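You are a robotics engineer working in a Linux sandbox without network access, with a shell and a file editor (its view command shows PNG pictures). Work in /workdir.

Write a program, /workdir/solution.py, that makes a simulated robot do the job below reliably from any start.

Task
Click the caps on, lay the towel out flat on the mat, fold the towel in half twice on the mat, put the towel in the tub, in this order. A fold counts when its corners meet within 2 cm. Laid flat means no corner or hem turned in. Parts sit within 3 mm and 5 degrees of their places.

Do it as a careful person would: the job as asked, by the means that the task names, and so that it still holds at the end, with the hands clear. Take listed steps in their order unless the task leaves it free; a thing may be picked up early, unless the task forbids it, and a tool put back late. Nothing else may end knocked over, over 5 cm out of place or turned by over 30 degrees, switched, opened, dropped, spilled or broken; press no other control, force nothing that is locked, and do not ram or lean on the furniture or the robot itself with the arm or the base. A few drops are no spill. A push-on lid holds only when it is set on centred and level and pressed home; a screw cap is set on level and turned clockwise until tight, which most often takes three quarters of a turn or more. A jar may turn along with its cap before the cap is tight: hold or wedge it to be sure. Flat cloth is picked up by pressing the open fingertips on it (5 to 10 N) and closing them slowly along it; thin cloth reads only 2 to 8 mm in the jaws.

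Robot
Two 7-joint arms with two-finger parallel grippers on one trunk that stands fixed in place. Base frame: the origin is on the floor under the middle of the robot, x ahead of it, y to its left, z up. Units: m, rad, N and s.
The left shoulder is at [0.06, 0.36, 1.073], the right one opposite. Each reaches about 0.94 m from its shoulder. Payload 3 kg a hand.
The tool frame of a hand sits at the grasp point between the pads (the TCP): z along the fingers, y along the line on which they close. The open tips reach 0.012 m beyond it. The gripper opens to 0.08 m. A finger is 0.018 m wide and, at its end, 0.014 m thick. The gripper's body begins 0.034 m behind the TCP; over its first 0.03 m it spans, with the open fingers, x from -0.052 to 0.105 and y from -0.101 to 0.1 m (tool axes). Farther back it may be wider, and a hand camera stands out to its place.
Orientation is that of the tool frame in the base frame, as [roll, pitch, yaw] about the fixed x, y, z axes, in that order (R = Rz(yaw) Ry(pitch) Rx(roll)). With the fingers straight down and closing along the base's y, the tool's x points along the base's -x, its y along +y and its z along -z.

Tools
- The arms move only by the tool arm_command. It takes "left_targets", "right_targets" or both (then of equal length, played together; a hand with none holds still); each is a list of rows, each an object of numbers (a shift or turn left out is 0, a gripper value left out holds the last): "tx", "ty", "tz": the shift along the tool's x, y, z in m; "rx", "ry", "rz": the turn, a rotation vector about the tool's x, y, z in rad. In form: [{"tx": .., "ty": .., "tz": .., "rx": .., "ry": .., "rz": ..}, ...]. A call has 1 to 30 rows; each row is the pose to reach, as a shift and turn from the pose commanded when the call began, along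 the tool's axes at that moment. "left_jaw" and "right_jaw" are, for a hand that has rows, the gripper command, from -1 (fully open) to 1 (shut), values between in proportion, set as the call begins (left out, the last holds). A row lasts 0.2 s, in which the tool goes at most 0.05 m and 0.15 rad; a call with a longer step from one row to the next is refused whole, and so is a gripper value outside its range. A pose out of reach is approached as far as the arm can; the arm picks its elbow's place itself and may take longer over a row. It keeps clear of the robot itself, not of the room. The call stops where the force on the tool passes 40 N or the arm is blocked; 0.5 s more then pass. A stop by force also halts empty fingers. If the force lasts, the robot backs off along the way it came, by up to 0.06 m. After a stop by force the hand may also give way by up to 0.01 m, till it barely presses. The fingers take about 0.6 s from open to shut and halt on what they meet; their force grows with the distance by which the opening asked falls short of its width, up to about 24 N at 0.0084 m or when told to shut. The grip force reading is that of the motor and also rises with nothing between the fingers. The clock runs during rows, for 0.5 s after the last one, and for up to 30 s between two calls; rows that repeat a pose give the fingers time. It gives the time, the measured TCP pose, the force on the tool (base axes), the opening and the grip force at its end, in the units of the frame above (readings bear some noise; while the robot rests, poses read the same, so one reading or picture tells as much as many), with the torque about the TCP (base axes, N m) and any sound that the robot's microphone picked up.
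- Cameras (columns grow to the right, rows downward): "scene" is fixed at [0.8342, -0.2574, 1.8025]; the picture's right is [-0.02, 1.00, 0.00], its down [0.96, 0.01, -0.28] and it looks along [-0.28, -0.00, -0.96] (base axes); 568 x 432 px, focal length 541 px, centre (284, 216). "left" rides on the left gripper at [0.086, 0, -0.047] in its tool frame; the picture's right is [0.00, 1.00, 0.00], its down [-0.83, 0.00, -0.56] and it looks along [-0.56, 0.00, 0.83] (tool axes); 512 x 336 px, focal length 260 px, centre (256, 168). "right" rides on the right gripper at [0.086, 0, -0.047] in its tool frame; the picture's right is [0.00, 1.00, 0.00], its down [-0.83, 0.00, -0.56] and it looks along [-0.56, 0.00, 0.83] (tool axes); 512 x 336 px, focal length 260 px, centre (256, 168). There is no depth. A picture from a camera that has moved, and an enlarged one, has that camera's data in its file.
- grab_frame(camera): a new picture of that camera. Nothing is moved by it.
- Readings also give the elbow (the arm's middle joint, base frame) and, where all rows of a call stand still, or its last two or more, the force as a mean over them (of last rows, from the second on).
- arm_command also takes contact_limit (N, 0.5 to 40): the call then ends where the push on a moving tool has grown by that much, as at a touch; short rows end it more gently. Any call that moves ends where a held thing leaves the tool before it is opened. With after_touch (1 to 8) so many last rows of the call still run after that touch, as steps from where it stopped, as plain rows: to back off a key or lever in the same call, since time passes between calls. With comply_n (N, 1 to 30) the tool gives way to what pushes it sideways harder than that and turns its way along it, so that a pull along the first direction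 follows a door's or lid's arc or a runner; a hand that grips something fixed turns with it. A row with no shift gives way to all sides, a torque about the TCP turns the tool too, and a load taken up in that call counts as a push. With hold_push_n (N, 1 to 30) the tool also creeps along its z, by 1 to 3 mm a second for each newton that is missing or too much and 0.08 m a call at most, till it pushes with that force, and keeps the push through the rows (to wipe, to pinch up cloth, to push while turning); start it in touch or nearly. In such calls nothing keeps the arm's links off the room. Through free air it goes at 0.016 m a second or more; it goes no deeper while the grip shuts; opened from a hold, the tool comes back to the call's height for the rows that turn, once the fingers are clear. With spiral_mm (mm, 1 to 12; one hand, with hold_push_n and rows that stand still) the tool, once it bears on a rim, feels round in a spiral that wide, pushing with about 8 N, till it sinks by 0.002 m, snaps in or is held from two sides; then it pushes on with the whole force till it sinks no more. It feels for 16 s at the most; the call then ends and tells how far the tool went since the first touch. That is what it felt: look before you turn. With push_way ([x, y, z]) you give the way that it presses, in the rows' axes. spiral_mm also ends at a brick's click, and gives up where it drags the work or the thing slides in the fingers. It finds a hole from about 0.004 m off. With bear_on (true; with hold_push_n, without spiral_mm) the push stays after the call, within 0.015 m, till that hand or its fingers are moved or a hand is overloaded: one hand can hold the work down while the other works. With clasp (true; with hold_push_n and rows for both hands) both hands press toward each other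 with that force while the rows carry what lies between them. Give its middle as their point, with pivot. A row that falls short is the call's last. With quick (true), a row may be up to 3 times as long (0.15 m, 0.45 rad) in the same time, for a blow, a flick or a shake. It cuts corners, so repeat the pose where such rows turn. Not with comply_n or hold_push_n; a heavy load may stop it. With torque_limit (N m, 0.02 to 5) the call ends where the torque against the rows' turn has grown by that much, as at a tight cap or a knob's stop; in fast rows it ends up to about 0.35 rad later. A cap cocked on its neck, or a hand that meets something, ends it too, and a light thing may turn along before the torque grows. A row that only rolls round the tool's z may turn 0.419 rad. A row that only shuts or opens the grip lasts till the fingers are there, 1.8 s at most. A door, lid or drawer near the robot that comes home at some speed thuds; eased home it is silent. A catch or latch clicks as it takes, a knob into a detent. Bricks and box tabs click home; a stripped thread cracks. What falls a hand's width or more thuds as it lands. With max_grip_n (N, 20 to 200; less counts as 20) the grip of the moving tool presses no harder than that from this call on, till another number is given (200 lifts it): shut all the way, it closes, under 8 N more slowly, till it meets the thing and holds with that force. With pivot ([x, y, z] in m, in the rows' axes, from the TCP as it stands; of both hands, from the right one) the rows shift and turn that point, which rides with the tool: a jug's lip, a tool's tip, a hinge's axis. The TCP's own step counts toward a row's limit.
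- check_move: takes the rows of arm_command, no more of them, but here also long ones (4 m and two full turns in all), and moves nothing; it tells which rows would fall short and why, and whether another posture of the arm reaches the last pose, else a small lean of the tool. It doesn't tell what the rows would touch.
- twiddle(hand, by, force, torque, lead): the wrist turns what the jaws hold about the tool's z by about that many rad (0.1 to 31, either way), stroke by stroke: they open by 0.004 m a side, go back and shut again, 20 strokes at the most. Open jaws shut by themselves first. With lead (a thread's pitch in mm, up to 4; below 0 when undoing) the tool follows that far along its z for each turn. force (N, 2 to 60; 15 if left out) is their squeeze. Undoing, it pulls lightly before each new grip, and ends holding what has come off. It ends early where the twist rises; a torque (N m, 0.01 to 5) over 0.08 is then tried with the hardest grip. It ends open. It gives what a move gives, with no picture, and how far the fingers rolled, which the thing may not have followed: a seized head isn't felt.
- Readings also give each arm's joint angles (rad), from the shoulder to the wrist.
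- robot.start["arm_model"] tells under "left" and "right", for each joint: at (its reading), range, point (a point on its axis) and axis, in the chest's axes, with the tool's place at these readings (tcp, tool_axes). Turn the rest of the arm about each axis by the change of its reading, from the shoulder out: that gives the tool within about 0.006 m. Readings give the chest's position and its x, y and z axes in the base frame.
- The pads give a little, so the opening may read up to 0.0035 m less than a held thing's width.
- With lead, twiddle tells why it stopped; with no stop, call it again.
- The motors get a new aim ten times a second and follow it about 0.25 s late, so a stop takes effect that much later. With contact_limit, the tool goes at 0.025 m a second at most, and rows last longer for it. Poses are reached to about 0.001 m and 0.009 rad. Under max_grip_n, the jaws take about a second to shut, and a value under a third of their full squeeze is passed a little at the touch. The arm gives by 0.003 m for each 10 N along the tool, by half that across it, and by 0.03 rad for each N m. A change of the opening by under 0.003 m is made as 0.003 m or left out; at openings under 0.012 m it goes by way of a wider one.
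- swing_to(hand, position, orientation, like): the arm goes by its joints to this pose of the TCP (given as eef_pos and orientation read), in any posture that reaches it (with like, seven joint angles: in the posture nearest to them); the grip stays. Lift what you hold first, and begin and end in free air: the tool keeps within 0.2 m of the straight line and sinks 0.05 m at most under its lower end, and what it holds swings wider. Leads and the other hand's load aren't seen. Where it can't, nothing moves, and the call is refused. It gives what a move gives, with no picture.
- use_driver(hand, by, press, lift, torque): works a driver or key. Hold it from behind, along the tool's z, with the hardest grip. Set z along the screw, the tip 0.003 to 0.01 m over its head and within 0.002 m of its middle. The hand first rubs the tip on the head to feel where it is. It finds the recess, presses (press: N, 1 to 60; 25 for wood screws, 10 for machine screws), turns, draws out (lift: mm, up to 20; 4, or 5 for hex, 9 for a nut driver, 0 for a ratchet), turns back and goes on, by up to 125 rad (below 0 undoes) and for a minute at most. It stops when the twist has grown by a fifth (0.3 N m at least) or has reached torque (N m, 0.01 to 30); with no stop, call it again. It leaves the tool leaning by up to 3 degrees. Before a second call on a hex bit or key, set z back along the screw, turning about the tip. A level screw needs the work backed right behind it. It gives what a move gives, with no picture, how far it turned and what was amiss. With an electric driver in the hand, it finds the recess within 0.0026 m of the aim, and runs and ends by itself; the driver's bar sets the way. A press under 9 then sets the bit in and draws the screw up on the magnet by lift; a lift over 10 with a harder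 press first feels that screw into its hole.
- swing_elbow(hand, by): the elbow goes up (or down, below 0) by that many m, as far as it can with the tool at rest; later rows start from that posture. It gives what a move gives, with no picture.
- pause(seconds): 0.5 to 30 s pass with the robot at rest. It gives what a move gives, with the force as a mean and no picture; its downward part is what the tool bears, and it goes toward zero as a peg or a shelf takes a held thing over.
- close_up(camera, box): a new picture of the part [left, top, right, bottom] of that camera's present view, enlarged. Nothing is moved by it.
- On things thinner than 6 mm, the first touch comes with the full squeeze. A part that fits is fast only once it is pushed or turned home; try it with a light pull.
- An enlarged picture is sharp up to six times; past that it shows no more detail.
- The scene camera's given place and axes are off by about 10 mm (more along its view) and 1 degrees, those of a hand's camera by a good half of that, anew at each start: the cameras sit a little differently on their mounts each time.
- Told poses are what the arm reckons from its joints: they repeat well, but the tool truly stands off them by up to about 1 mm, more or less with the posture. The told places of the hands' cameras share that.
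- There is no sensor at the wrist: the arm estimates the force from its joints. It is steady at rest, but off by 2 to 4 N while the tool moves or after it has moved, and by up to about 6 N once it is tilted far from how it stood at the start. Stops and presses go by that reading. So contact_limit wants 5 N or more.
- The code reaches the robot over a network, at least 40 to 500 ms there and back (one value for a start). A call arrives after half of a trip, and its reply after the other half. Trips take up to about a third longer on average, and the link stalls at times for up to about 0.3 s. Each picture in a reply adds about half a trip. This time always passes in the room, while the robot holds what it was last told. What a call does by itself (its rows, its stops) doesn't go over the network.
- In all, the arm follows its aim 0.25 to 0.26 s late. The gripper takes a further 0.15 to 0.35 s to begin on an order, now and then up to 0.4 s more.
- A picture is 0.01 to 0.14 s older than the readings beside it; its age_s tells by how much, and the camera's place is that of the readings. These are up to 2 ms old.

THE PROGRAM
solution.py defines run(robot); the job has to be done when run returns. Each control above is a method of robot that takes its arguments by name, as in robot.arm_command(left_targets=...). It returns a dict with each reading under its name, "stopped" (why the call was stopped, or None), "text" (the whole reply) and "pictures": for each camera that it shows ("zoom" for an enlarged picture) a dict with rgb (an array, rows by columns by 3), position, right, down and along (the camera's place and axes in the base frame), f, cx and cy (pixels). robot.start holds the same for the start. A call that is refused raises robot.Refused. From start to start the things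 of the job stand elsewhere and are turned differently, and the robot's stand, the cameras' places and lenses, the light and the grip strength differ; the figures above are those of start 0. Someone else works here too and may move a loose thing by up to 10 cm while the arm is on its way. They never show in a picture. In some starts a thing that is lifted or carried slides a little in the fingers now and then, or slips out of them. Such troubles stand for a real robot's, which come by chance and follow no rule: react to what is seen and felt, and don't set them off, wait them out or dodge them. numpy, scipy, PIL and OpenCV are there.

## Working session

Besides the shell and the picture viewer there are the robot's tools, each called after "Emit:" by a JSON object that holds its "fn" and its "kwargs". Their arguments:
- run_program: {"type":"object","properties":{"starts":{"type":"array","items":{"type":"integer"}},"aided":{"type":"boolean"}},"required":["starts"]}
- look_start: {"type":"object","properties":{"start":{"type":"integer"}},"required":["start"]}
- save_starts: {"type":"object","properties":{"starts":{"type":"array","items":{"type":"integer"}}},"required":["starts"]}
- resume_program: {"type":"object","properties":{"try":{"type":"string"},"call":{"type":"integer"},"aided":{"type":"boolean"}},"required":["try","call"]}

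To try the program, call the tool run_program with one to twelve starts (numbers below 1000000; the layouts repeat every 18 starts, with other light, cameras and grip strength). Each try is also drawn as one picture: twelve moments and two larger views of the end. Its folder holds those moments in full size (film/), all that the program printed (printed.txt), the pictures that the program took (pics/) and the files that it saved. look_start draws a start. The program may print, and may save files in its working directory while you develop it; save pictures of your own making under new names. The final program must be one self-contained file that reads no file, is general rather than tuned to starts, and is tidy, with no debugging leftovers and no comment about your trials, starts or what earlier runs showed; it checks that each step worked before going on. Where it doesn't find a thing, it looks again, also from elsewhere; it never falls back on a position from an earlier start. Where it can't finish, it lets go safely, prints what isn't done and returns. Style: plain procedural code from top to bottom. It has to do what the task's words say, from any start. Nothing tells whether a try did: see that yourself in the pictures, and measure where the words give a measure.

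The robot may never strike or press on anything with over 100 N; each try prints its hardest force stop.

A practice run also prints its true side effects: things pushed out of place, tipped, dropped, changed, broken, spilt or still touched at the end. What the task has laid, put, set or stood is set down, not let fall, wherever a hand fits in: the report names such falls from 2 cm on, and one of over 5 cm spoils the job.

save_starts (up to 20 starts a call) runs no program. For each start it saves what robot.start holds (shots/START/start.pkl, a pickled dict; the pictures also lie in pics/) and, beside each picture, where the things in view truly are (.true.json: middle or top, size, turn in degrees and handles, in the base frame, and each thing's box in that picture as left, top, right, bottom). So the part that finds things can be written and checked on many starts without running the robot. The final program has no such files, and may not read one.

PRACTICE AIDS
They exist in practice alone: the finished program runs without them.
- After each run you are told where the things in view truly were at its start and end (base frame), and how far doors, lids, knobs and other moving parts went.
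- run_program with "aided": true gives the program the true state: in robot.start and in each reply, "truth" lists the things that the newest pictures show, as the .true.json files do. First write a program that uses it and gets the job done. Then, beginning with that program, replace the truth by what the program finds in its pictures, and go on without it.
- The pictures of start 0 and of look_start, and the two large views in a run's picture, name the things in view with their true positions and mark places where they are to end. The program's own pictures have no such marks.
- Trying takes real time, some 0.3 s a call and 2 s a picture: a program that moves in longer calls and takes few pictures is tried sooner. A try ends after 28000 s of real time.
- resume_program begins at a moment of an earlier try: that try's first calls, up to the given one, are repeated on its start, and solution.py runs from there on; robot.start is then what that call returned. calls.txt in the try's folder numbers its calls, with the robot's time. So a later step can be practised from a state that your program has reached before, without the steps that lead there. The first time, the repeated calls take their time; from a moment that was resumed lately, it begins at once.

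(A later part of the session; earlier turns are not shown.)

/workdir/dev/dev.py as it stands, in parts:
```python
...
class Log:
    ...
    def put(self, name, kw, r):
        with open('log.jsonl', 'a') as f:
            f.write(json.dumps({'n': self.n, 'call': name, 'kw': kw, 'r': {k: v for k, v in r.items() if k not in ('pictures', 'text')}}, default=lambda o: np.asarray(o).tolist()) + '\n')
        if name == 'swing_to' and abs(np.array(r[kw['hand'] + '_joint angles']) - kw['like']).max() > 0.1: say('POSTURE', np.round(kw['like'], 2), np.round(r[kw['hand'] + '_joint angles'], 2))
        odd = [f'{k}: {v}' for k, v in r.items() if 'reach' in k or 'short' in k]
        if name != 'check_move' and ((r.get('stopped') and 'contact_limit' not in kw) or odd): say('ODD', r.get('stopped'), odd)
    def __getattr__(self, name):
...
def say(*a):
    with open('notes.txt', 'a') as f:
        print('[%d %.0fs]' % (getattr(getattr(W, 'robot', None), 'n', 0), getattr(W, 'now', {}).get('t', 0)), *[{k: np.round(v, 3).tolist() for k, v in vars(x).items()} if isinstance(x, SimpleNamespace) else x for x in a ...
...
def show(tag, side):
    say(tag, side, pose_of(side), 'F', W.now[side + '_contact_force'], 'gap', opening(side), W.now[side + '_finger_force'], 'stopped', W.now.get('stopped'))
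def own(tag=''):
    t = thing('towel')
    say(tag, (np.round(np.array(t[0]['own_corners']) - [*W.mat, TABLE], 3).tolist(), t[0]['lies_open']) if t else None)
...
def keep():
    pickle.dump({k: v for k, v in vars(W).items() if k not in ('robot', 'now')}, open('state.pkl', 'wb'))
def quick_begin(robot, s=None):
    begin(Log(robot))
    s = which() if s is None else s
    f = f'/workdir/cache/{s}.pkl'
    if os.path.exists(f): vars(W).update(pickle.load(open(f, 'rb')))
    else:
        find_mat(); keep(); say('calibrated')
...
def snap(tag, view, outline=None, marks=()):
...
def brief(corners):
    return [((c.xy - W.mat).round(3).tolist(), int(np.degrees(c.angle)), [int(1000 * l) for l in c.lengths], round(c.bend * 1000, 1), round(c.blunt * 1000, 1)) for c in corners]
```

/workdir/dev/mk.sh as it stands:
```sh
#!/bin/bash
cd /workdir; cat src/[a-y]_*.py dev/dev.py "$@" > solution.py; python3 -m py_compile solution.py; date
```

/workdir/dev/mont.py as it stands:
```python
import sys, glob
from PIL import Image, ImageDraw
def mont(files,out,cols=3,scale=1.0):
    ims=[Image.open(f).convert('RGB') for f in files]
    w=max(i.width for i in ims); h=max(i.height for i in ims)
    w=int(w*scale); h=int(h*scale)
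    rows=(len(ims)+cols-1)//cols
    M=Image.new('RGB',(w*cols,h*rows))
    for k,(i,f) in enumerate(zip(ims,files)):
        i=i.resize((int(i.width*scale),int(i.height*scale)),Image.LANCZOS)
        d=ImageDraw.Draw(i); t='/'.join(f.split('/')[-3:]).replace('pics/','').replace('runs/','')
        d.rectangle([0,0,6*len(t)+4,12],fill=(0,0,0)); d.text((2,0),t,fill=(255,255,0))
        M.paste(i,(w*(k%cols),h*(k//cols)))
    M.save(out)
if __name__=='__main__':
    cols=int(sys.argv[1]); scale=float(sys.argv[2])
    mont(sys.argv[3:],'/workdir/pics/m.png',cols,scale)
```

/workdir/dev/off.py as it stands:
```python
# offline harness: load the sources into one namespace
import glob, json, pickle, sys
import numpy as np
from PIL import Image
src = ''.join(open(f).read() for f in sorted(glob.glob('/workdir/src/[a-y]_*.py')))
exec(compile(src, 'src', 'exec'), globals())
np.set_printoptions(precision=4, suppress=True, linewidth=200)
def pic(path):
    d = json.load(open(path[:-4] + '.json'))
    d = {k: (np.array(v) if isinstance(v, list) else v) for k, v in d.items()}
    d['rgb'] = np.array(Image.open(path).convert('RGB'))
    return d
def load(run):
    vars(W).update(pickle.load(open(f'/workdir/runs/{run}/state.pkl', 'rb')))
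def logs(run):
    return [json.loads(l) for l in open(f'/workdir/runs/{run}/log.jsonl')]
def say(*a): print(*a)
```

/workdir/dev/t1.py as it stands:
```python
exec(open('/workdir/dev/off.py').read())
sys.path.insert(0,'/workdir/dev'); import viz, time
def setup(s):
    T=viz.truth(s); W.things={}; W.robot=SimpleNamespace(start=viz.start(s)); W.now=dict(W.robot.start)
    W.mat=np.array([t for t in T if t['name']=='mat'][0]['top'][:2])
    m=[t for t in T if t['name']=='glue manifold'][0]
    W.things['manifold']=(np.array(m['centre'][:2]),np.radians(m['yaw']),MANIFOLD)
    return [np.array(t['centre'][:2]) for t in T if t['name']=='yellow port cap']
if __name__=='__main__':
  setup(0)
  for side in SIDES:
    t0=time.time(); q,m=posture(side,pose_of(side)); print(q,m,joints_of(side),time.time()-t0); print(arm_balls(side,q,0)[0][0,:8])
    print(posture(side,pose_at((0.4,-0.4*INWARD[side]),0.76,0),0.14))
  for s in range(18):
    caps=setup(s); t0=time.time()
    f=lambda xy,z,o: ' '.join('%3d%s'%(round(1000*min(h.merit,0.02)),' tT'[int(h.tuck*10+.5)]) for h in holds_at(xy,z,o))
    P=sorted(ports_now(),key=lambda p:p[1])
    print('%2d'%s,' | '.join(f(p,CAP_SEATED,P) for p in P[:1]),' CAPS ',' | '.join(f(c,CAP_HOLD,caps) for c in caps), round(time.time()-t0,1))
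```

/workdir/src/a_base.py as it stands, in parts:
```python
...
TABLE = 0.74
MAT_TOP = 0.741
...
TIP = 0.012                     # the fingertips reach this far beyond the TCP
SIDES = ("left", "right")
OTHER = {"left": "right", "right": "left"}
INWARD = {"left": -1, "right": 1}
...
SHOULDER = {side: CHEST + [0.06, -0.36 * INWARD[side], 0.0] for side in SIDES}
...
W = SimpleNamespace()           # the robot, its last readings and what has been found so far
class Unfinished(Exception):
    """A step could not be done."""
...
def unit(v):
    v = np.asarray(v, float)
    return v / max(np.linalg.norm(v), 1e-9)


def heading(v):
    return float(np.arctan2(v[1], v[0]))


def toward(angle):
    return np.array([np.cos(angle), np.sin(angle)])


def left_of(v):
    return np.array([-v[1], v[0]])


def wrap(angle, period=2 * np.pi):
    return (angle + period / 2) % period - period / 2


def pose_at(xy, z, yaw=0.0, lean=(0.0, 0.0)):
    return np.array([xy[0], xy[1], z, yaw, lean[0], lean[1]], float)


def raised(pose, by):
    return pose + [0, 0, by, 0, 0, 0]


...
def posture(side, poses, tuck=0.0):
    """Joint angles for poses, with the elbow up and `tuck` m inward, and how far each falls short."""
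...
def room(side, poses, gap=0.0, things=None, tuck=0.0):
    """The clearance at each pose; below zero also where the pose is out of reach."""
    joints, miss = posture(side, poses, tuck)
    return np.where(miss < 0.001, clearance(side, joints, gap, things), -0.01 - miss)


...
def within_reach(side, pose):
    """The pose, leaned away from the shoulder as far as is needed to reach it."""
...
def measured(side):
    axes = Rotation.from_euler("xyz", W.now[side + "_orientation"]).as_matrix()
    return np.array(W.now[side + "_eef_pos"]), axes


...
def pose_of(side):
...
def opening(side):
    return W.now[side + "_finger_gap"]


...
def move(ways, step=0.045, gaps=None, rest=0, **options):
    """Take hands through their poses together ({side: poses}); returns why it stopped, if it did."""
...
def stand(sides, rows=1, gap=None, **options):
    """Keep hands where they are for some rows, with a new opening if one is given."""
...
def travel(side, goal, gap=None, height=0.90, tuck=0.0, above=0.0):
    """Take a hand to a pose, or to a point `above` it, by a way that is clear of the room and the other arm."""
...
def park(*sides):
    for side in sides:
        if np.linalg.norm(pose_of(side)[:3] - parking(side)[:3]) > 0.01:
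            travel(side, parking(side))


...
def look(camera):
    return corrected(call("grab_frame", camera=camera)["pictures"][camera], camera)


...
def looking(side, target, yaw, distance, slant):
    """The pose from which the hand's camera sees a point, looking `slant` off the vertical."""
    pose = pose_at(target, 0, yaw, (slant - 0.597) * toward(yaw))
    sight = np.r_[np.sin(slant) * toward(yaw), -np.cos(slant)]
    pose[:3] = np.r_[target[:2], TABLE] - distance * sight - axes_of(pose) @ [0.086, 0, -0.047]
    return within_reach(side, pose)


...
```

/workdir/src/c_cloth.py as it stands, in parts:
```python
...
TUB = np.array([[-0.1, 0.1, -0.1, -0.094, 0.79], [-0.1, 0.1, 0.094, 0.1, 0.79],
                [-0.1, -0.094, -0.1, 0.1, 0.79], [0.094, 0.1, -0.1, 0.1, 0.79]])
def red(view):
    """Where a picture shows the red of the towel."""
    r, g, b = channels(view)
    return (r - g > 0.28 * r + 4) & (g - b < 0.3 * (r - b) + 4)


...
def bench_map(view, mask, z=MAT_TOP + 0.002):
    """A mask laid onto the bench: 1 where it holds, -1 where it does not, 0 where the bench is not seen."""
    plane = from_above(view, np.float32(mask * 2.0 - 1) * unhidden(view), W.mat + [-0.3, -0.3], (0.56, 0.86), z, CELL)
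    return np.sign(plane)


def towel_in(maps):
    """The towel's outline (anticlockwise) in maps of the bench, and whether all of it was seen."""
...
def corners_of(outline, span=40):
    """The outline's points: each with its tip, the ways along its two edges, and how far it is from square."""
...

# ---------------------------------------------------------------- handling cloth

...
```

Emit:
{"fn": "run_program", "kwargs": {"starts": [0,1,2,9,13,15], "aided": true}}

```text
start 0: the program ran to its end; ended at 44 s after 25 calls; force stops 0; side effects: shop towel is still touched; picture: runs/013_start0/film.png
truly, at the start (base frame, m): glue manifold middle [0.608, -0.524, 0.763], turned 174.0 degrees; yellow port cap middle [0.719, -0.497, 0.749], turned -79.0 degrees; yellow port cap middle [0.585, -0.6, 0.749], turned -129.0 degrees; yellow port cap middle [0.468, -0.465, 0.749], turned 120.0 degrees; yellow port cap middle [0.453, -0.558, 0.749], turned -37.0 degrees; towel middle [0.77, 0.027, 0.756], its own corners [[0.745, 0.028, 0.741], [0.714, -0.04, 0.756], [0.729, 0.003, 0.777], [0.832, 0.138, 0.741]], 28% lying open; mat top [0.64, -0.255, 0.741], turned -90.0 degrees; tub middle [0.54, 0.07, 0.765], turned -90.0 degrees; burnt screen middle [0.89, -0.095, 0.765], turned -90.0 degrees; new screen middle [0.875, -0.155, 0.765], turned -90.0 degrees; screen retainer middle [0.92, -0.035, 0.745], turned -90.0 degrees
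truly, at the end (base frame, m): glue manifold middle [0.608, -0.524, 0.763], turned 174.0 degrees; yellow port cap middle [0.719, -0.497, 0.749], turned -79.0 degrees; yellow port cap middle [0.585, -0.6, 0.749], turned -129.0 degrees; yellow port cap middle [0.468, -0.465, 0.749], turned 120.0 degrees; yellow port cap middle [0.453, -0.558, 0.749], turned -37.0 degrees; towel middle [0.726, 0.021, 0.753], its own corners [[0.659, -0.04, 0.749], [0.66, -0.141, 0.742], [0.701, -0.038, 0.742], [0.781, 0.186, 0.765]], 39% lying open; mat top [0.64, -0.255, 0.741], turned -90.0 degrees; tub top [0.54, 0.07, 0.744], turned -90.0 degrees; screen retainer middle [0.92, -0.035, 0.745], turned -90.0 degrees; tub middle [0.54, 0.07, 0.765], turned -90.0 degrees; burnt screen middle [0.89, -0.095, 0.765], turned -90.0 degrees; new screen middle [0.875, -0.155, 0.765], turned -90.0 degrees; glue filter base middle [0.895, -0.27, 0.803], turned -90.0 degrees; filter bell middle [0.885, -0.395, 0.777], turned -90.0 degrees

start 1: the program ran to its end; ended at 43 s after 25 calls; force stops 0; side effects: shop towel is still touched; picture: runs/013_start1/film.png
truly, at the start (base frame, m): glue manifold middle [0.603, -0.413, 0.763], turned -91.0 degrees; yellow port cap middle [0.523, -0.399, 0.749], turned -16.0 degrees; yellow port cap middle [0.415, -0.439, 0.749], turned 48.0 degrees; yellow port cap middle [0.362, -0.449, 0.749], turned -148.0 degrees; yellow port cap middle [0.371, -0.409, 0.749], turned 178.0 degrees; towel middle [0.683, 0.158, 0.756], its own corners [[0.659, 0.152, 0.741], [0.666, 0.093, 0.78], [0.669, 0.089, 0.774], [0.68, 0.276, 0.741]], 28% lying open; mat top [0.54, -0.155, 0.741], turned -90.0 degrees; tub top [0.44, 0.17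, 0.744], turned -90.0 degrees; tub middle [0.44, 0.17, 0.765], turned -90.0 degrees; scrap tray middle [0.72, -0.425, 0.755], turned -90.0 degrees; filter bell middle [0.785, -0.295, 0.777], turned -90.0 degrees; black thumb nut middle [0.815, -0.36, 0.749], turned -90.0 degrees; rubber stamp middle [0.49, 0.455, 0.918], turned -90.0 degrees; burnt screen middle [0.79, 0.005, 0.765], turned -90.0 degrees; new screen middle [0.775, -0.055, 0.765], turned -90.0 degrees; test record slip middle [0.375, 0.44, 0.881], its own corners [[0.325, 0.474, 0.88], [0.325, 0.406, 0.881], [0.425, 0.406, 0.88], [0.425, 0.474, 0.88]], 100% lying open
truly, at the end (base frame, m): glue manifold middle [0.603, -0.413, 0.763], turned -91.0 degrees; yellow port cap middle [0.523, -0.399, 0.749], turned -16.0 degrees; yellow port cap middle [0.415, -0.439, 0.749], turned 48.0 degrees; yellow port cap middle [0.362, -0.449, 0.749], turned -148.0 degrees; yellow port cap middle [0.371, -0.409, 0.749], turned 178.0 degrees; towel middle [0.634, 0.123, 0.757], its own corners [[0.595, 0.124, 0.741], [0.643, -0.063, 0.743], [0.616, 0.084, 0.758], [0.695, 0.281, 0.773]], 39% lying open; mat top [0.54, -0.155, 0.741], turned -90.0 degrees; tub top [0.44, 0.17, 0.744], turned -90.0 degrees; screen retainer middle [0.82, 0.065, 0.745], turned -90.0 degrees; tub middle [0.44, 0.17, 0.765], turned -90.0 degrees; rubber stamp middle [0.49, 0.455, 0.918], turned -90.0 degrees; burnt screen middle [0.79, 0.005, 0.765], turned -90.0 degrees; new screen middle [0.775, -0.055, 0.765], turned -90.0 degrees; glue filter base middle [0.795, -0.17, 0.803], turned -90.0 degrees; filter bell middle [0.785, -0.295, 0.777], turned -90.0 degrees

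start 2: the program ran to its end; ended at 17 s after 14 calls; force stops 2, the hardest at 40 N; side effects: none; picture: runs/013_start2/film.png
truly, at the start (base frame, m): glue manifold middle [0.472, -0.353, 0.764], turned -76.0 degrees; yellow port cap middle [0.345, -0.493, 0.749], turned -166.0 degrees; yellow port cap middle [0.463, -0.461, 0.749], turned 159.0 degrees; yellow port cap middle [0.516, -0.494, 0.749], turned -116.0 degrees; yellow port cap middle [0.598, -0.404, 0.749], turned 155.0 degrees; towel middle [0.661, 0.234, 0.758], its own corners [[0.644, 0.229, 0.741], [0.655, 0.162, 0.757], [0.633, 0.174, 0.763], [0.666, 0.358, 0.741]], 26% lying open; mat top [0.54, -0.155, 0.741], turned -90.0 degrees; tub top [0.44, 0.17, 0.744], turned -90.0 degrees; tub middle [0.44, 0.17, 0.765], turned -90.0 degrees; scrap tray middle [0.72, -0.425, 0.755], turned -90.0 degrees; filter bell middle [0.785, -0.295, 0.777], turned -90.0 degrees
truly, at the end (base frame, m): glue manifold middle [0.472, -0.353, 0.764], turned -76.0 degrees; yellow port cap middle [0.345, -0.493, 0.749], turned -166.0 degrees; yellow port cap middle [0.463, -0.461, 0.749], turned 159.0 degrees; yellow port cap middle [0.516, -0.494, 0.749], turned -116.0 degrees; yellow port cap middle [0.598, -0.404, 0.749], turned 155.0 degrees; towel middle [0.661, 0.234, 0.758], its own corners [[0.644, 0.229, 0.741], [0.655, 0.162, 0.757], [0.633, 0.174, 0.763], [0.666, 0.358, 0.741]], 26% lying open; mat top [0.54, -0.155, 0.741], turned -90.0 degrees; tub top [0.44, 0.17, 0.744], turned -90.0 degrees; tub middle [0.44, 0.17, 0.765], turned -90.0 degrees; screen retainer middle [0.82, 0.065, 0.745], turned -90.0 degrees; burnt screen middle [0.79, 0.005, 0.765], turned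 -90.0 degrees; scrap tray middle [0.72, -0.425, 0.755], turned -90.0 degrees; new screen middle [0.775, -0.055, 0.765], turned -90.0 degrees; filter bell middle [0.785, -0.295, 0.777], turned -90.0 degrees

start 9: the program ran to its end; ended at 46 s after 25 calls; force stops 0; side effects: shop towel is still touched; picture: runs/013_start9/film.png
truly, at the start (base frame, m): glue manifold middle [0.58, -0.519, 0.763], turned -151.0 degrees; yellow port cap middle [0.47, -0.557, 0.749], turned -110.0 degrees; yellow port cap middle [0.372, -0.393, 0.749], turned 66.0 degrees; yellow port cap middle [0.572, -0.432, 0.749], turned -64.0 degrees; yellow port cap middle [0.418, -0.428, 0.749], turned 24.0 degrees; towel middle [0.69, 0.085, 0.755], its own corners [[0.668, 0.085, 0.741], [0.657, 0.012, 0.749], [0.654, 0.031, 0.752], [0.738, 0.179, 0.741]], 27% lying open; mat top [0.59, -0.205, 0.741], turned -90.0 degrees; tub top [0.49, 0.12, 0.744], turned -90.0 degrees; tub middle [0.49, 0.12, 0.765], turned -90.0 degrees; test record slip middle [0.425, 0.39, 0.881], its own corners [[0.375, 0.424, 0.88], [0.375, 0.356, 0.881], [0.475, 0.356, 0.88], [0.475, 0.424, 0.88]], 100% lying open; rubber stamp middle [0.54, 0.405, 0.918], turned -90.0 degrees; test record slip middle [0.429, 0.462, 0.881], its own corners [[0.379, 0.496, 0.88], [0.379, 0.428, 0.88], [0.479, 0.428, 0.88], [0.479, 0.496, 0.88]], 100% lying open
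truly, at the end (base frame, m): glue manifold middle [0.58, -0.519, 0.763], turned -151.0 degrees; yellow port cap middle [0.47, -0.557, 0.749], turned -110.0 degrees; yellow port cap middle [0.372, -0.393, 0.749], turned 66.0 degrees; yellow port cap middle [0.572, -0.432, 0.749], turned -64.0 degrees; yellow port cap middle [0.418, -0.428, 0.749], turned 24.0 degrees; towel middle [0.691, 0.107, 0.75], its own corners [[0.593, -0.012, 0.742], [0.723, -0.038, 0.76], [0.652, 0.179, 0.769], [0.608, 0.238, 0.741]], 51% lying open; mat top [0.59, -0.205, 0.741], turned -90.0 degrees; tub top [0.49, 0.12, 0.744], turned -90.0 degrees; screen retainer middle [0.87, 0.015, 0.745], turned -90.0 degrees; tub middle [0.49, 0.12, 0.765], turned -90.0 degrees; rubber stamp middle [0.54, 0.405, 0.918], turned -90.0 degrees; burnt screen middle [0.84, -0.045, 0.765], turned -90.0 degrees; new screen middle [0.825, -0.105, 0.765], turned -90.0 degrees; glue filter base middle [0.845, -0.22, 0.803], turned -90.0 degrees; test record slip middle [0.429, 0.462, 0.881], its own corners [[0.379, 0.496, 0.88], [0.379, 0.428, 0.88], [0.479, 0.428, 0.88], [0.479, 0.496, 0.88]], 100% lying open; filter bell middle [0.835, -0.345, 0.777], turned -90.0 degrees

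start 13: the program ran to its end; ended at 41 s after 25 calls; force stops 1, the hardest at 40 N; side effects: shop towel is still touched; picture: runs/013_start13/film.png
truly, at the start (base frame, m): glue manifold middle [0.59, -0.35, 0.764], turned -138.0 degrees; yellow port cap middle [0.32, -0.457, 0.749], turned -133.0 degrees; yellow port cap middle [0.409, -0.379, 0.749], turned -95.0 degrees; yellow port cap middle [0.572, -0.497, 0.749], turned -169.0 degrees; yellow port cap middle [0.487, -0.389, 0.749], turned -4.0 degrees; towel middle [0.668, 0.179, 0.756], its own corners [[0.645, 0.176, 0.741], [0.628, 0.117, 0.767], [0.646, 0.11, 0.758], [0.714, 0.3, 0.741]], 31% lying open; mat top [0.54, -0.155, 0.741], turned -90.0 degrees; tub top [0.44, 0.17, 0.744], turned -90.0 degrees; burnt screen middle [0.79, 0.005, 0.765], turned -90.0 degrees; new screen middle [0.775, -0.055, 0.765], turned -90.0 degrees; scrap tray middle [0.72, -0.425, 0.755], turned -90.0 degrees; tub middle [0.44, 0.17, 0.765], turned -90.0 degrees; screen retainer middle [0.82, 0.065, 0.745], turned -90.0 degrees; glue filter base middle [0.795, -0.17, 0.803], turned -90.0 degrees; filter bell middle [0.785, -0.295, 0.777], turned -90.0 degrees
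truly, at the end (base frame, m): glue manifold middle [0.59, -0.35, 0.764], turned -138.0 degrees; yellow port cap middle [0.32, -0.457, 0.749], turned -133.0 degrees; yellow port cap middle [0.409, -0.379, 0.749], turned -95.0 degrees; yellow port cap middle [0.572, -0.497, 0.749], turned -169.0 degrees; yellow port cap middle [0.487, -0.389, 0.749], turned -4.0 degrees; towel middle [0.659, 0.114, 0.753], its own corners [[0.57, 0.062, 0.741], [0.652, -0.066, 0.742], [0.646, 0.078, 0.75], [0.691, 0.282, 0.767]], 37% lying open; mat top [0.54, -0.155, 0.741], turned -90.0 degrees; tub top [0.44, 0.17, 0.744], turned -90.0 degrees; screen retainer middle [0.82, 0.065, 0.745], turned -90.0 degrees; tub middle [0.44, 0.17, 0.765], turned -90.0 degrees; rubber stamp middle [0.49, 0.455, 0.918], turned -90.0 degrees; burnt screen middle [0.79, 0.005, 0.765], turned -90.0 degrees; new screen middle [0.775, -0.055, 0.765], turned -90.0 degrees; test record slip middle [0.375, 0.44, 0.881], its own corners [[0.325, 0.474, 0.88], [0.325, 0.406, 0.881], [0.425, 0.406, 0.88], [0.425, 0.474, 0.88]], 100% lying open; glue filter base middle [0.795, -0.17, 0.803], turned -90.0 degrees; filter bell middle [0.785, -0.295, 0.777], turned -90.0 degrees
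truly, parts that move: press lever turns from 0 (shut) to 105 (open) degrees: -0 at the start, -0 to -0 on the way, -0 at the end

start 15: the program ran to its end; ended at 47 s after 25 calls; force stops 0; side effects: shop towel is still touched; picture: runs/013_start15/film.png
truly, at the start (base frame, m): glue manifold middle [0.549, -0.657, 0.763], turned 98.0 degrees; yellow port cap middle [0.64, -0.639, 0.749], turned -30.0 degrees; yellow port cap middle [0.411, -0.626, 0.749], turned -138.0 degrees; yellow port cap middle [0.359, -0.708, 0.749], turned -63.0 degrees; yellow port cap middle [0.471, -0.627, 0.749], turned 5.0 degrees; towel middle [0.711, -0.031, 0.755], its own corners [[0.69, -0.037, 0.741], [0.692, -0.111, 0.743], [0.672, -0.082, 0.761], [0.751, 0.063, 0.741]], 28% lying open; mat top [0.54, -0.355, 0.741], turned -90.0 degrees; tub top [0.44, -0.03, 0.744], turned -90.0 degrees; rubber stamp middle [0.49, 0.255, 0.918], turned -90.0 degrees; tub middle [0.44, -0.03, 0.765], turned -90.0 degrees; test record slip middle [0.375, 0.24, 0.881], its own corners [[0.325, 0.274, 0.88], [0.325, 0.206, 0.881], [0.425, 0.206, 0.88], [0.425, 0.274, 0.88]], 100% lying open; stem guide block middle [0.59, 0.335, 0.895], turned -96.0 degrees; scrap tray middle [0.72, -0.625, 0.755], turned -90.0 degrees; filter bell middle [0.785, -0.495, 0.777], turned -90.0 degrees; burnt screen middle [0.79, -0.195, 0.765], turned -90.0 degrees; screen retainer middle [0.82, -0.135, 0.745], turned -90.0 degrees
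truly, at the end (base frame, m): glue manifold middle [0.549, -0.657, 0.763], turned 98.0 degrees; yellow port cap middle [0.64, -0.639, 0.749], turned -30.0 degrees; yellow port cap middle [0.411, -0.626, 0.749], turned -138.0 degrees; yellow port cap middle [0.359, -0.708, 0.749], turned -63.0 degrees; yellow port cap middle [0.471, -0.627, 0.749], turned 5.0 degrees; towel middle [0.642, -0.054, 0.754], its own corners [[0.578, -0.127, 0.741], [0.617, -0.2, 0.742], [0.695, -0.037, 0.741], [0.653, 0.121, 0.752]], 42% lying open; mat top [0.54, -0.355, 0.741], turned -90.0 degrees; tub top [0.44, -0.03, 0.744], turned -90.0 degrees; screen retainer middle [0.82, -0.135, 0.745], turned -90.0 degrees; tub middle [0.44, -0.03, 0.765], turned -90.0 degrees; rubber stamp middle [0.49, 0.255, 0.918], turned -90.0 degrees; stem guide block middle [0.59, 0.335, 0.895], turned -96.0 degrees; burnt screen middle [0.79, -0.195, 0.765], turned -90.0 degrees; new screen middle [0.775, -0.255, 0.765], turned -90.0 degrees; test record slip middle [0.375, 0.24, 0.881], its own corners [[0.325, 0.274, 0.88], [0.325, 0.206, 0.881], [0.425, 0.206, 0.88], [0.425, 0.274, 0.88]], 100% lying open; glue filter base middle [0.795, -0.37, 0.803], turned -90.0 degrees
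```

```bash
cd /workdir; for s in 0 1 2 9 13 15; do echo == $s; cut -c1-420 runs/013_start$s/notes.txt | grep -v "^\[[0-9]* [0-9]*s\] *(\[" ; done; python3 dev/mont.py 4 0.48 runs/013_start*/s0*.jpg
```

```text
== 0
[7 6s] True [([0.142, 0.208], 14, [48, 45], np.float64(1.6), np.float64(0.0)), ([0.192, 0.389], 90, [69, 92], np.float64(0.8), np.float64(3.6)), ([0.057, 0.224], 124, [46, 34], np.float64(4.7), np.float64(1.5)), ([0.098, 0.341], 95, [63, 33], np.float64(1.9), np.float64(4.7)), ([0.241, 0.274], 139, [67, 80], np.float64(1.9), np.float64(1.9)), ([0.05, 0.266], 156, [36, 46], np.float64(3.8), np.float64(0.0))]
[7 6s] [ 0.8284  0.1209  0.7552 -0.1652  0.1973 -0.0329] -0.01785229479172046
[13 17s] pinch left [ 0.83    0.1195  0.755  -0.1694  0.2013 -0.0329] F [0.3, -0.6, 6.0] gap 0.0031 19.0 stopped None
[16 25s] hang left [ 0.64   -0.2239  1.201  -0.3326  0.3189 -0.3197] F [-0.9, 0.4, -1.5] gap 0.0027 18.8 stopped None
[16 25s] tight way -0.06446911668918894
[18 28s] ODD stopped in row 3 (right hand): the arm was blocked (hand on something outside); the commanded pose is now the measured one []
[19 30s] hang ([[-0.041, 0.009, 0.187], [0.033, 0.074, 0.076], [-0.01, 0.019, 0.204], [0.006, 0.026, 0.447]], 0.15)
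[19 30s] tight way 0.0036573512692360914
[22 40s] laid left [ 0.7797  0.1862  0.7795 -0.3286  0.0017 -0.0044] F [1.2, -1.7, -1.3] gap 0.0027 19.3 stopped None
[25 44s] False [([0.153, 0.398], 47, [54, 207], np.float64(3.0), np.float64(12.6)), ([0.021, 0.116], 89, [171, 84], np.float64(1.1), np.float64(1.0)), ([0.162, 0.207], 93, [47, 48], np.float64(2.2), np.float64(3.4)), ([0.076, 0.369], 127, [220, 54], np.float64(1.5), np.float64(1.8)), ([-0.019, 0.19], 127, [84, 210], np.float64(1.1), np.float64(1.9))]
== 1
[7 7s] True [([0.156, 0.227], 22, [84, 4], np.float64(3.5), np.float64(0.0)), ([0.14, 0.429], 90, [85, 97], np.float64(0.6), np.float64(1.7)), ([0.097, 0.237], 106, [49, 33], np.float64(5.0), np.float64(3.5)), ([0.139, 0.236], 140, [49, 44], np.float64(1.9), np.float64(2.6)), ([0.156, 0.242], 48, [4, 36], np.float64(5.9), np.float64(18.8)), ([0.075, 0.271], 163, [4, 62], np.float64(4.1), np.float64(0.0)), ([0.236, 0.
[7 7s] [ 0.6862  0.2586  0.7588  0.3397 -0.7543 -0.2666] 0.015282000586309682
[13 18s] pinch left [ 0.6874  0.2588  0.7561  0.3393 -0.7568 -0.2684] F [-3.5, 1.2, 8.1] gap 0.0023 20.3 stopped None
[16 26s] hang left [ 0.54   -0.1247  1.2007 -0.3296  0.0061 -0.0038] F [-0.7, -0.7, -2.1] gap 0.0023 19.2 stopped None
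[16 26s] tight way -0.06773721566902254
[17 26s] POSTURE [-0.2  -0.21 -0.08  2.74  1.17  0.95 -2.37] [-0.16 -0.26 -0.06  2.73  0.94  0.94 -1.92]
[17 26s] ODD stopped (right hand): the arm was blocked; the commanded pose is now the measured one []
[18 29s] ODD stopped in row 2 (right hand): the arm was blocked (hand on something outside); the commanded pose is now the measured one []
[19 30s] hang ([[-0.018, 0.063, 0.188], [0.025, -0.024, 0.085], [0.025, 0.024, 0.23], [0.014, 0.026, 0.453]], 0.14)
[19 30s] tight way 0.006462315373015708
[22 40s] laid left [ 0.6802  0.2845  0.7809 -0.3316  0.0045 -0.0022] F [-1.9, 0.5, 0.4] gap 0.0023 19.8 stopped None
[25 43s] False [([0.104, 0.095], 88, [58, 61], np.float64(0.9), np.float64(1.8)), ([0.167, 0.341], 98, [59, 102], np.float64(1.0), np.float64(1.6)), ([0.095, 0.38], 83, [124, 53], np.float64(2.1), np.float64(5.4)), ([0.0, 0.225], 129, [136, 125], np.float64(1.3), np.float64(1.5))]
== 2
[7 7s] True [([0.128, 0.51], 90, [89, 108], np.float64(0.7), np.float64(2.6)), ([0.082, 0.437], 96, [4, 81], np.float64(3.7), np.float64(9.1)), ([0.147, 0.3], 96, [87, 41], np.float64(1.9), np.float64(2.4)), ([0.081, 0.314], 106, [47, 35], np.float64(3.9), np.float64(2.0)), ([0.044, 0.421], 97, [73, 39], np.float64(2.4), np.float64(3.2)), ([0.209, 0.47], 119, [15, 36], np.float64(4.8), np.float64(4.9)), ([0.218, 0.45
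[7 7s] [ 0.6717  0.3393  0.7552  0.2798 -0.1922 -0.0552] -0.04718125753203772
[7 7s] tight way -0.006253796249296676
[10 10s] ODD stopped in row 3 (left hand): the force on the tool passed its limit at 40 N (the readings are from after the stop); the commanded pose is now the measured one []
[11 12s] ODD stopped in row 2 (left hand): the force on the tool passed its limit at 40 N (the readings are from after the stop); the commanded pose is now the measured one []
[14 17s] pinch left [ 0.6679  0.3225  0.8466  0.2959 -0.1852 -0.0269] F [-1.1, -0.9, 7.4] gap 0.0 5.0 stopped None
== 9
[7 7s] True [([0.139, 0.218], 42, [54, 47], np.float64(0.9), np.float64(3.1)), ([0.056, 0.22], 129, [56, 3], np.float64(4.2), np.float64(6.5)), ([0.034, 0.224], 74, [22, 39], np.float64(3.9), np.float64(3.4)), ([0.159, 0.233], 109, [70, 69], np.float64(1.8), np.float64(2.7)), ([0.099, 0.195], 121, [42, 47], np.float64(1.1), np.float64(4.1)), ([0.156, 0.389], 118, [40, 104], np.float64(2.7), np.float64(0.6)), ([0.212,
[7 7s] [ 0.7901  0.1045  0.7552 -1.9153 -0.0676 -0.1882] 0.013602738156180069
[13 19s] pinch left [ 0.791   0.1042  0.7561 -1.9147 -0.0693 -0.1919] F [-1.4, 0.8, 7.9] gap 0.0019 25.0 stopped None
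[16 27s] hang left [ 0.5877 -0.173   1.1999 -0.3362  0.1063 -0.1083] F [-0.4, 0.0, 0.7] gap 0.0019 24.7 stopped None
[16 27s] tight way -0.0644725475246586
[18 31s] ODD stopped in row 3 (right hand): the arm was blocked (hand on something outside); the commanded pose is now the measured one []
[19 32s] hang ([[-0.026, 0.023, 0.14], [0.052, 0.038, 0.149], [-0.04, 0.044, 0.362], [-0.052, 0.001, 0.353]], 0.12)
[19 32s] tight way 0.006087795525444788
[22 42s] laid left [ 0.73    0.236   0.781  -0.3336  0.001  -0.0063] F [0.0, 0.2, 0.5] gap 0.0019 24.5 stopped None
[25 46s] False [([-0.005, 0.2], 73, [70, 174], np.float64(3.9), np.float64(4.5)), ([0.019, 0.442], 67, [137, 4], np.float64(5.9), np.float64(8.8)), ([0.143, 0.173], 86, [40, 31], np.float64(5.2), np.float64(4.6)), ([0.039, 0.446], 64, [4, 62], np.float64(5.1), np.float64(12.0)), ([0.132, 0.391], 132, [48, 57], np.float64(1.9), np.float64(2.4)), ([0.184, 0.355], 118, [56, 155], np.float64(1.5), np.float64(1.0))]
== 13
[7 6s] False [([0.07, 0.265], 113, [51, 105], np.float64(4.5), np.float64(3.3)), ([0.172, 0.453], 92, [170, 115], np.float64(0.9), np.float64(2.4)), ([0.133, 0.238], 112, [79, 47], np.float64(1.8), np.float64(0.5)), ([0.046, 0.365], 120, [73, 46], np.float64(2.0), np.float64(4.4)), ([0.238, 0.342], 138, [46, 51], np.float64(1.6), np.float64(5.8)), ([0.074, 0.386], 164, [42, 40], np.float64(4.5), np.float64(0.0))]
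[7 6s] [ 0.7124  0.2815  0.7576 -0.1041 -0.5968  0.0623] 0.018406298294653907
[13 16s] pinch left [ 0.7134  0.2811  0.7564 -0.1081 -0.5947  0.0631] F [-3.1, 0.7, 9.2] gap 0.0024 22.1 stopped None
[16 23s] hang left [ 0.5423 -0.126   1.2    -0.3246  0.0024  0.0009] F [-0.6, -0.9, -0.7] gap 0.0024 21.7 stopped None
[16 23s] tight way -0.06774086848578188
[18 27s] ODD stopped in row 3 (right hand): the force on the tool passed its limit at 40 N (the readings are from after the stop); the commanded pose is now the measured one []
[19 28s] hang ([[-0.045, 0.021, 0.187], [0.07, 0.046, 0.082], [0.017, 0.021, 0.222], [0.01, 0.028, 0.447]], 0.15)
[19 28s] tight way 0.004989318015924154
[22 38s] laid left [ 0.682   0.2848  0.78   -0.3266  0.0024  0.0009] F [0.3, -0.2, -0.9] gap 0.0024 21.4 stopped None
[25 41s] False [([0.102, 0.375], 80, [134, 55], np.float64(1.1), np.float64(2.2)), ([0.113, 0.091], 92, [45, 91], np.float64(0.8), np.float64(0.9)), ([0.032, 0.216], 92, [41, 170], np.float64(1.6), np.float64(1.5)), ([0.186, 0.341], 107, [61, 80], np.float64(1.0), np.float64(1.1)), ([0.152, 0.101], 121, [197, 40], np.float64(1.0), np.float64(1.1))]
== 15
[7 7s] True [([0.164, 0.233], 127, [93, 45], np.float64(3.0), np.float64(7.4)), ([0.112, 0.259], 127, [50, 4], np.float64(3.8), np.float64(10.7)), ([0.13, 0.378], 166, [52, 4], np.float64(5.2), np.float64(0.0)), ([0.22, 0.432], 120, [59, 56], np.float64(1.7), np.float64(2.2)), ([0.157, 0.399], 156, [4, 39], np.float64(4.6), np.float64(0.0)), ([0.259, 0.4], 131, [55, 114], np.float64(0.7), np.float64(0.6)), ([0.096, 0
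[7 7s] [ 0.783   0.0383  0.754  -1.1486  0.     -0.    ] 0.03536303836542398
[13 20s] pinch left [ 0.7833  0.0376  0.7535 -1.1486  0.0051  0.0023] F [0.5, 0.2, 7.7] gap 0.0019 18.3 stopped None
[16 28s] hang left [ 0.5405 -0.3245  1.1987 -0.3281  0.2936 -0.4001] F [0.0, 0.3, -1.1] gap 0.0019 18.3 stopped None
[16 28s] tight way -0.06773983638311583
[17 28s] POSTURE [-0.99  0.07  0.23  2.39  0.83  1.23 -2.47] [-0.74 -0.02  0.06  2.44  0.68  1.16 -2.09]
[17 28s] ODD stopped (right hand): the arm was blocked; the commanded pose is now the measured one []
[18 31s] ODD stopped in row 2 (right hand): the arm was blocked (hand on something outside); the commanded pose is now the measured one []
[19 33s] hang ([[-0.01, 0.02, 0.179], [0.036, 0.036, 0.117], [0.076, 0.052, 0.289], [-0.046, 0.034, 0.422]], 0.14)
[22 43s] laid left [ 0.6816  0.0847  0.7803 -0.3316  0.0024  0.0009] F [0.0, -0.6, 1.0] gap 0.0019 18.5 stopped None
[25 46s] False [([0.029, 0.297], 35, [10, 110], np.float64(2.9), np.float64(3.2)), ([0.07, 0.4], 95, [94, 65], np.float64(1.9), np.float64(1.5)), ([0.168, 0.341], 117, [52, 203], np.float64(1.2), np.float64(2.2)), ([0.154, 0.15], 103, [124, 69], np.float64(1.2), np.float64(2.1)), ([0.012, 0.219], 114, [62, 75], np.float64(1.1), np.float64(3.0)), ([0.095, 0.131], 130, [65, 46], np.float64(1.6), np.float64(1.3)), ([0.1
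```

View /workdir/pics/m.png

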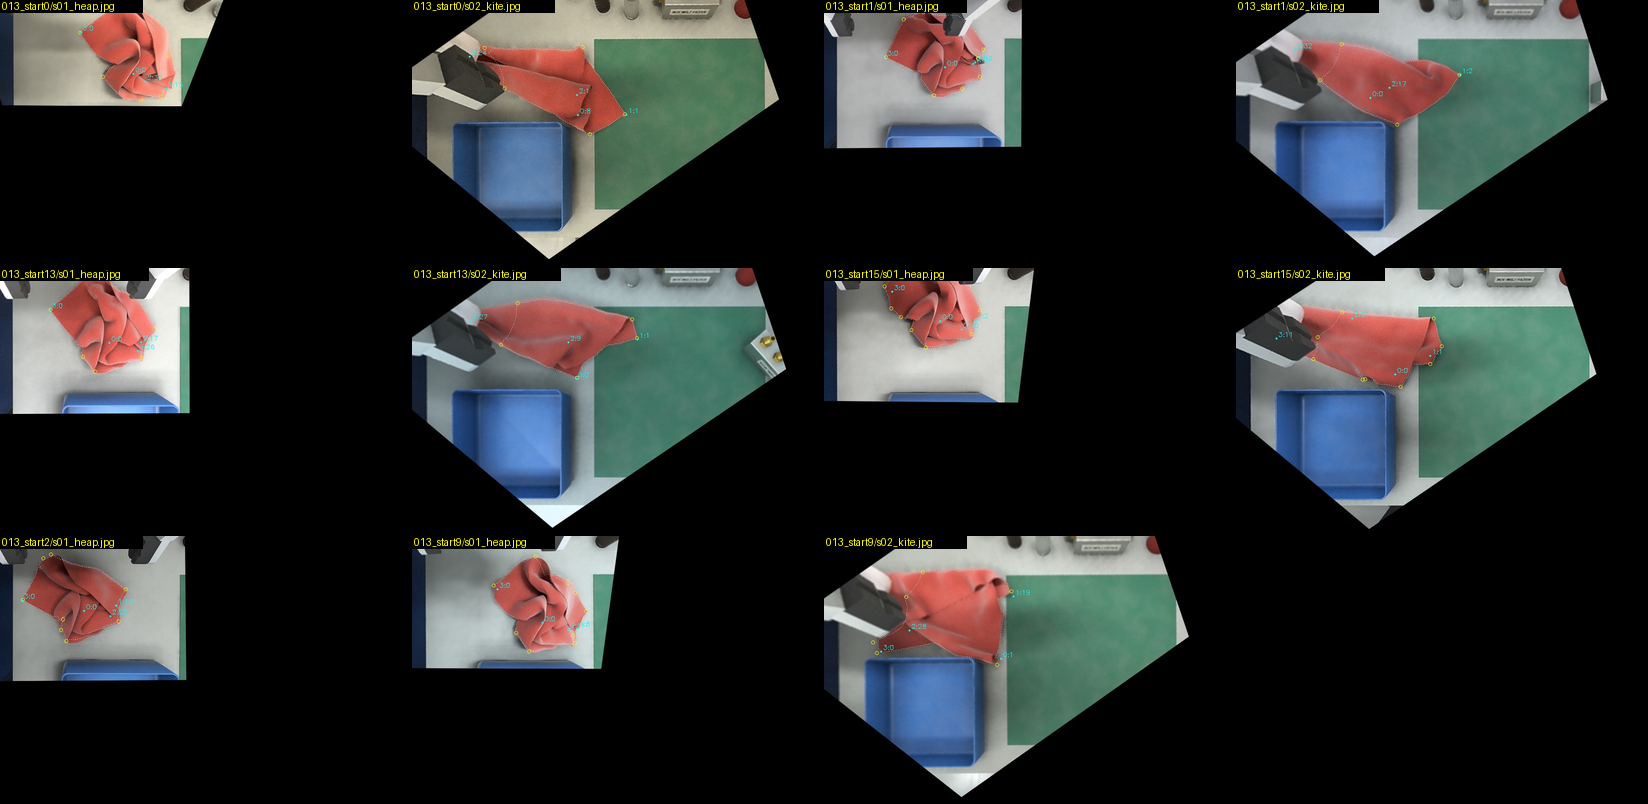

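```bash
cd /workdir && cat > dev/t5.py <<'EOF'
exec(open('/workdir/dev/t1.py').read().split("if __name__")[0])
setup(1); W.mat=np.array([5.,5.]); W.things={}
for z in (0.756,0.8,0.9,1.0,1.1,1.2):
    out=[]
    for lean in (0,0.2,0.4,0.6,0.8,1.0,1.3):
        d=toward(-0.9); r=np.arange(0.7,1.05,0.005)
        P=np.array([pose_at(SHOULDER['left'][:2]+x*d,z,-0.9+np.pi*0,lean*d) for x in r])
        m=posture('left',P)[1]; a=r[m<0.001].max() if (m<0.001).any() else 0
        P[:,3]=-0.9-np.pi
        m=posture('left',P)[1]; b=r[m<0.001].max() if (m<0.001).any() else 0
        out.append('%.3f/%.3f'%(a,b))
    print(z,out)
EOF
python3 dev/t5.py
```

```text
0.756 ['0.795/0.795', '0.830/0.830', '0.855/0.855', '0.875/0.875', '0.885/0.885', '0.880/0.880', '0.000/0.000']
0.8 ['0.800/0.800', '0.835/0.835', '0.865/0.865', '0.885/0.885', '0.895/0.895', '0.895/0.895', '0.000/0.000']
0.9 ['0.800/0.800', '0.840/0.840', '0.875/0.875', '0.900/0.900', '0.920/0.920', '0.925/0.925', '0.910/0.910']
1.0 ['0.790/0.790', '0.830/0.830', '0.870/0.870', '0.900/0.900', '0.925/0.925', '0.935/0.935', '0.930/0.930']
1.1 ['0.765/0.760', '0.810/0.810', '0.850/0.850', '0.890/0.890', '0.915/0.915', '0.935/0.935', '0.935/0.935']
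1.2 ['0.720/0.720', '0.770/0.770', '0.815/0.815', '0.860/0.860', '0.895/0.895', '0.915/0.915', '0.930/0.930']
```

```bash
cd /workdir && python3 - <<'EOF'
s=open('src/c_cloth.py').read()
s=s[:s.index("# ---------------------------------------------------------------- handling cloth")]
s+='''def see_towel(near):
    """Look at the towel from two places or more, beginning at a point where it may be; returns its outline."""
    maps, outline = [], None
    for turn in range(6):
        side = "left" if near[1] > W.mat[1] + 0.24 else "right"
        park(OTHER[side])
        aim = near + [0.02, 0.07 * (-1) ** turn]
        travel(side, looking(side, aim, 0.0, 0.40 + 0.03 * (turn // 2), 0.3), 0.08)
        view = look(side)
        maps.append(bench_map(view, red(view)))
        outline, whole = towel_in(maps)
        if whole and turn:
            W.view = view
            return outline
        if outline is not None:
            near = (outline.min(0) + outline.max(0)) / 2
        else:
            near, maps = W.mat + [(0.1, 0.35), (0.0, 0.0), (-0.1, 0.3)][turn % 3], []
    raise Unfinished("the towel was not found")


def is_square(corner):
    """Whether a point of the outline looks like a corner that lies flat."""
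    return abs(corner.angle - np.pi / 2) < 0.12 and corner.bend < 0.0014 and corner.blunt < 0.0045


# ---------------------------------------------------------------- handling cloth

PINCH_Z = MAT_TOP + TIP + 0.001
PINCH_GAP = 0.045


def in_yaw_range(side, xy, yaw):
    """The same turn of the hand, as the angle that the wrist can make at a place."""
    middle = heading(xy - SHOULDER[side][:2]) + 0.78 * INWARD[side]
    return middle + wrap(yaw - middle)


def pinch_plan(side, corner, turns=(0.0, 0.4, -0.4, 0.78, -0.78)):
    """The best pose for pinching a corner, and its merit, which is below zero where there is no room."""
    xy, poses, costs = corner.xy + 0.018 * corner.inward, [], []
    for turn, half, lean in itertools.product(turns, (0.5, -0.5), (0.0, 0.2, -0.2, 0.4, -0.4, -0.6, -0.8)):
        yaw = in_yaw_range(side, xy, heading(corner.inward) + turn + half * np.pi)
        poses.append(pose_at(xy, PINCH_Z + 0.006 * abs(lean), yaw, lean * toward(yaw)))
        costs.append(0.004 * abs(turn) + 0.004 * abs(lean) + 0.001 * abs(yaw))
    merits = np.minimum(room(side, np.array(poses), PINCH_GAP), 0.012) - costs
    return poses[merits.argmax()], merits.max()


def holds_cloth(side):
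    return 0.0007 < opening(side) < 0.03


def pinch(side, corner, pose):
    """Press the open fingertips on a corner and close them along it; tells whether they hold cloth."""
    travel(side, pose, PINCH_GAP, 0.86, above=0.06)
    view = look(side)
    outline, _ = towel_in([bench_map(view, red(view))])
    if outline is None or np.linalg.norm(outline - corner.xy, axis=1).min() > 0.025:
        return False
    again = [seen.xy - corner.xy for seen in corners_of(outline) if np.linalg.norm(seen.xy - corner.xy) < 0.035]
    say('again', again)
    if again:
        pose = pose + [*min(again, key=np.linalg.norm), 0, 0, 0, 0]
    move({side: raised(pose, 0.025)})
    move({side: raised(pose, -0.01)}, step=0.004, contact_limit=5)
    down = (-measured(side)[1][2]).tolist()
    stand([side], 3, hold_push_n=7, push_way=down)
    stand([side], 3, 0.0, hold_push_n=7, push_way=down, max_grip_n=20)
    show('pinch', side)
    move({side: raised(pose_of(side), 0.008) + [*(0.02 * corner.inward), 0, 0, 0, 0]}, step=0.02)
    return holds_cloth(side)


def let_go(*sides):
    stand(sides, 2, 0.04)
    move({side: raised(pose_of(side), 0.07) for side in sides}, step=0.02)


def release_pose(side, xy, yaw):
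    """The pose, turned as little as may be from `yaw`, in which a hand has room on the bench."""
    poses = np.array([within_reach(side, pose_at(xy, PINCH_Z + 0.012, yaw + turn)) for turn in np.arange(-1.6, 1.7, 0.2)])
    merits = np.minimum(room(side, poses, 0.04), 0.008) - 0.003 * abs(poses[:, 3] - yaw)
    return poses[merits.argmax()], merits.max()


def lay_by_one(side, start, end):
    """Hang the towel from one hand over `start` and draw it down onto the bench toward `end`."""
    here = pose_of(side)
    last, _ = release_pose(side, end, in_yaw_range(side, end, here[3]))
    move({side: [within_reach(side, pose_at(xy, z, yaw)) for xy, z, yaw in
                 ((here[:2], 0.80, here[3]), (0.5 * (here[:2] + W.towel), 1.0, here[3]), (W.towel, 1.17, last[3]), (start, 1.17, last[3]))]}, rest=3)
    move({side: [within_reach(side, pose_at(start + part * (end - start), z, last[3]))
                 for part, z in ((0.0, 1.14), (0.2, 1.10), (0.5, 0.98), (0.8, 0.85))] + [last]}, step=0.035)
    let_go(side)


def stretch():
    """Draw the hands apart until the cloth between them is taut; returns their distance."""
    here = {side: pose_of(side) for side in SIDES}
    line = here["left"][:2] - here["right"][:2]
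    more = (0.42 - np.linalg.norm(line)) * unit(line)
    stopped = move({side: here[side] - [*(INWARD[side] * more / 2), 0, 0, 0, 0] for side in SIDES}, step=0.003, contact_limit=5)
    show('taut', 'left'); show('taut', 'right')
    return np.linalg.norm(pose_of("left")[:3] - pose_of("right")[:3])


def lay_by_two():
    """Hang the towel from both hands and draw it down onto the mat, away from the robot."""
    here = {side: pose_of(side) for side in SIDES}
    line = here["left"][:2] - here["right"][:2]
    middle, span, angle = (here["left"][:2] + here["right"][:2]) / 2, np.linalg.norm(line), wrap(heading(line) - np.pi / 2)

    def both(xy, z, turned, span):
        return {side: within_reach(side, pose_at(xy - INWARD[side] * span / 2 * toward(np.pi / 2 + angle * (1 - turned)), z,
                                                 here[side][3] - angle * turned)) for side in SIDES}

    def go(*steps, **options):
        return move({side: [step[side] for step in steps] for side in SIDES}, **options)

    start = W.mat + [-0.2, 0.02]
    go(both(middle, 0.82, 0, span), both(middle, 1.0, 0, span), *(both(middle + part * (start - middle), 1.07, part, span) for part in (0.25, 0.5, 0.75, 1.0)))
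    span = stretch() - 0.004
    say('span', span); look('scene'); own('hang')
    if not all(map(holds_cloth, SIDES)):
        say('LOST')
    low = 0.28 if span < 0.28 else 0.23
    start, end = W.mat + [-0.24, 0.02], W.mat + [0.125 if span < 0.28 else 0.08, 0.02]
    last = {side: release_pose(side, pose[:2], pose[3])[0] for side, pose in both(end, 0.8, 1, span).items()}
    go(both(start, 1.07, 1, span), both(start, TABLE + low + 0.02, 1, span), both(start + [0.06, 0], TABLE + low - 0.01, 1, span), both(end - [0.1, 0], 0.84, 1, span), last, step=0.03)
    let_go(*SIDES)
    return span
'''
open('src/c_cloth.py','w').write(s)
s=open('dev/dev.py').read()
s=s.replace("""    say(tag, side, pose_of(side), 'F', W.now[side + '_contact_force'], 'gap', opening(side), W.now[side + '_finger_force'], 'stopped', W.now.get('stopped'))""",
"""    say(tag, side, (pose_of(side) - [*W.mat, 0, 0, 0, 0]).round(3), 'F', W.now[side + '_contact_force'], 'gap', opening(side), 'STOP' if W.now.get('stopped') else '')""")
s=s.replace("round(c.bend * 1000, 1), round(c.blunt * 1000, 1))","round(float(c.bend) * 1000, 1), round(float(c.blunt) * 1000, 1))")
s=s.replace("say('ODD', r.get('stopped'), odd)","say('ODD', (r.get('stopped') or '')[:90], str(odd)[:90])")
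open('dev/dev.py','w').write(s)
EOF
cat > dev/y1.py <<'EOF'
def best_pair(outline, corners):
    plans = [{side: pinch_plan(side, c) for side in SIDES} for c in corners]
    best = []
    for (a, pa), (b, pb) in itertools.permutations(zip(corners, plans), 2):
        line = a.xy - b.xy; d = np.linalg.norm(line)
        off = (outline - b.xy) @ left_of(unit(line)); bulge = min(off.max(), -off.min())
        angle = abs(wrap(heading(line) - np.pi / 2))
        if min(pa['left'][1], pb['right'][1]) < -0.004 or d < 0.2 or angle > 1.9: continue
        sq = is_square(a) + is_square(b)
        merit = d - 3 * bulge + 0.04 * sq + (0.2 if sq == 2 and d < 0.3 else 0) - 0.02 * angle
        best.append((merit, a, pa['left'][0], b, pb['right'][0], bulge))
    return max(best, key=lambda x: x[0]) if best else None
def run(robot):
    quick_begin(robot)
    W.things['tub'] = (W.mat + [-0.1, 0.325], 0.0, TUB)
    W.towel = W.mat + [0.12, 0.33]
    for k in range(4):
        outline = see_towel(W.towel); W.towel = outline.mean(0)
        cs = corners_of(outline); say('AREA %.4f' % cv2.contourArea(np.float32(outline)), brief(cs)); own()
        if k == 3 or sum(map(is_square, cs)) == 4: snap('end', W.view, outline); break
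        pair = best_pair(outline, cs) if k else None
        if pair is None:
            plans = [(pinch_plan(side, c), side, c) for c in cs for side in ['left']]
            plans = [p for p in plans if p[0][1] > -0.004]
            (pose, merit), side, c = max(plans, key=lambda p: is_square(p[2]) + 5 * np.linalg.norm(p[2].xy - W.towel))
            snap('one', W.view, outline, [c.xy]); park(OTHER[side])
            if pinch(side, c, pose): lay_by_one(side, W.mat + [-0.02, -0.03], W.mat + [0.12, 0.39])
            else: let_go(side)
            W.towel = W.mat + [0.06, 0.22]
        else:
            merit, a, pa, b, pb, bulge = pair
            snap('two', W.view, outline, [a.xy, b.xy]); park('right')
            if pinch('left', a, pa) and pinch('right', b, pb): lay_by_two()
            else: let_go(*SIDES)
            W.towel = W.mat + [-0.02, 0.02]
    keep()
EOF
dev/mk.sh dev/y1.py
```

```text
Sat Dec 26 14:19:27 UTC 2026
```

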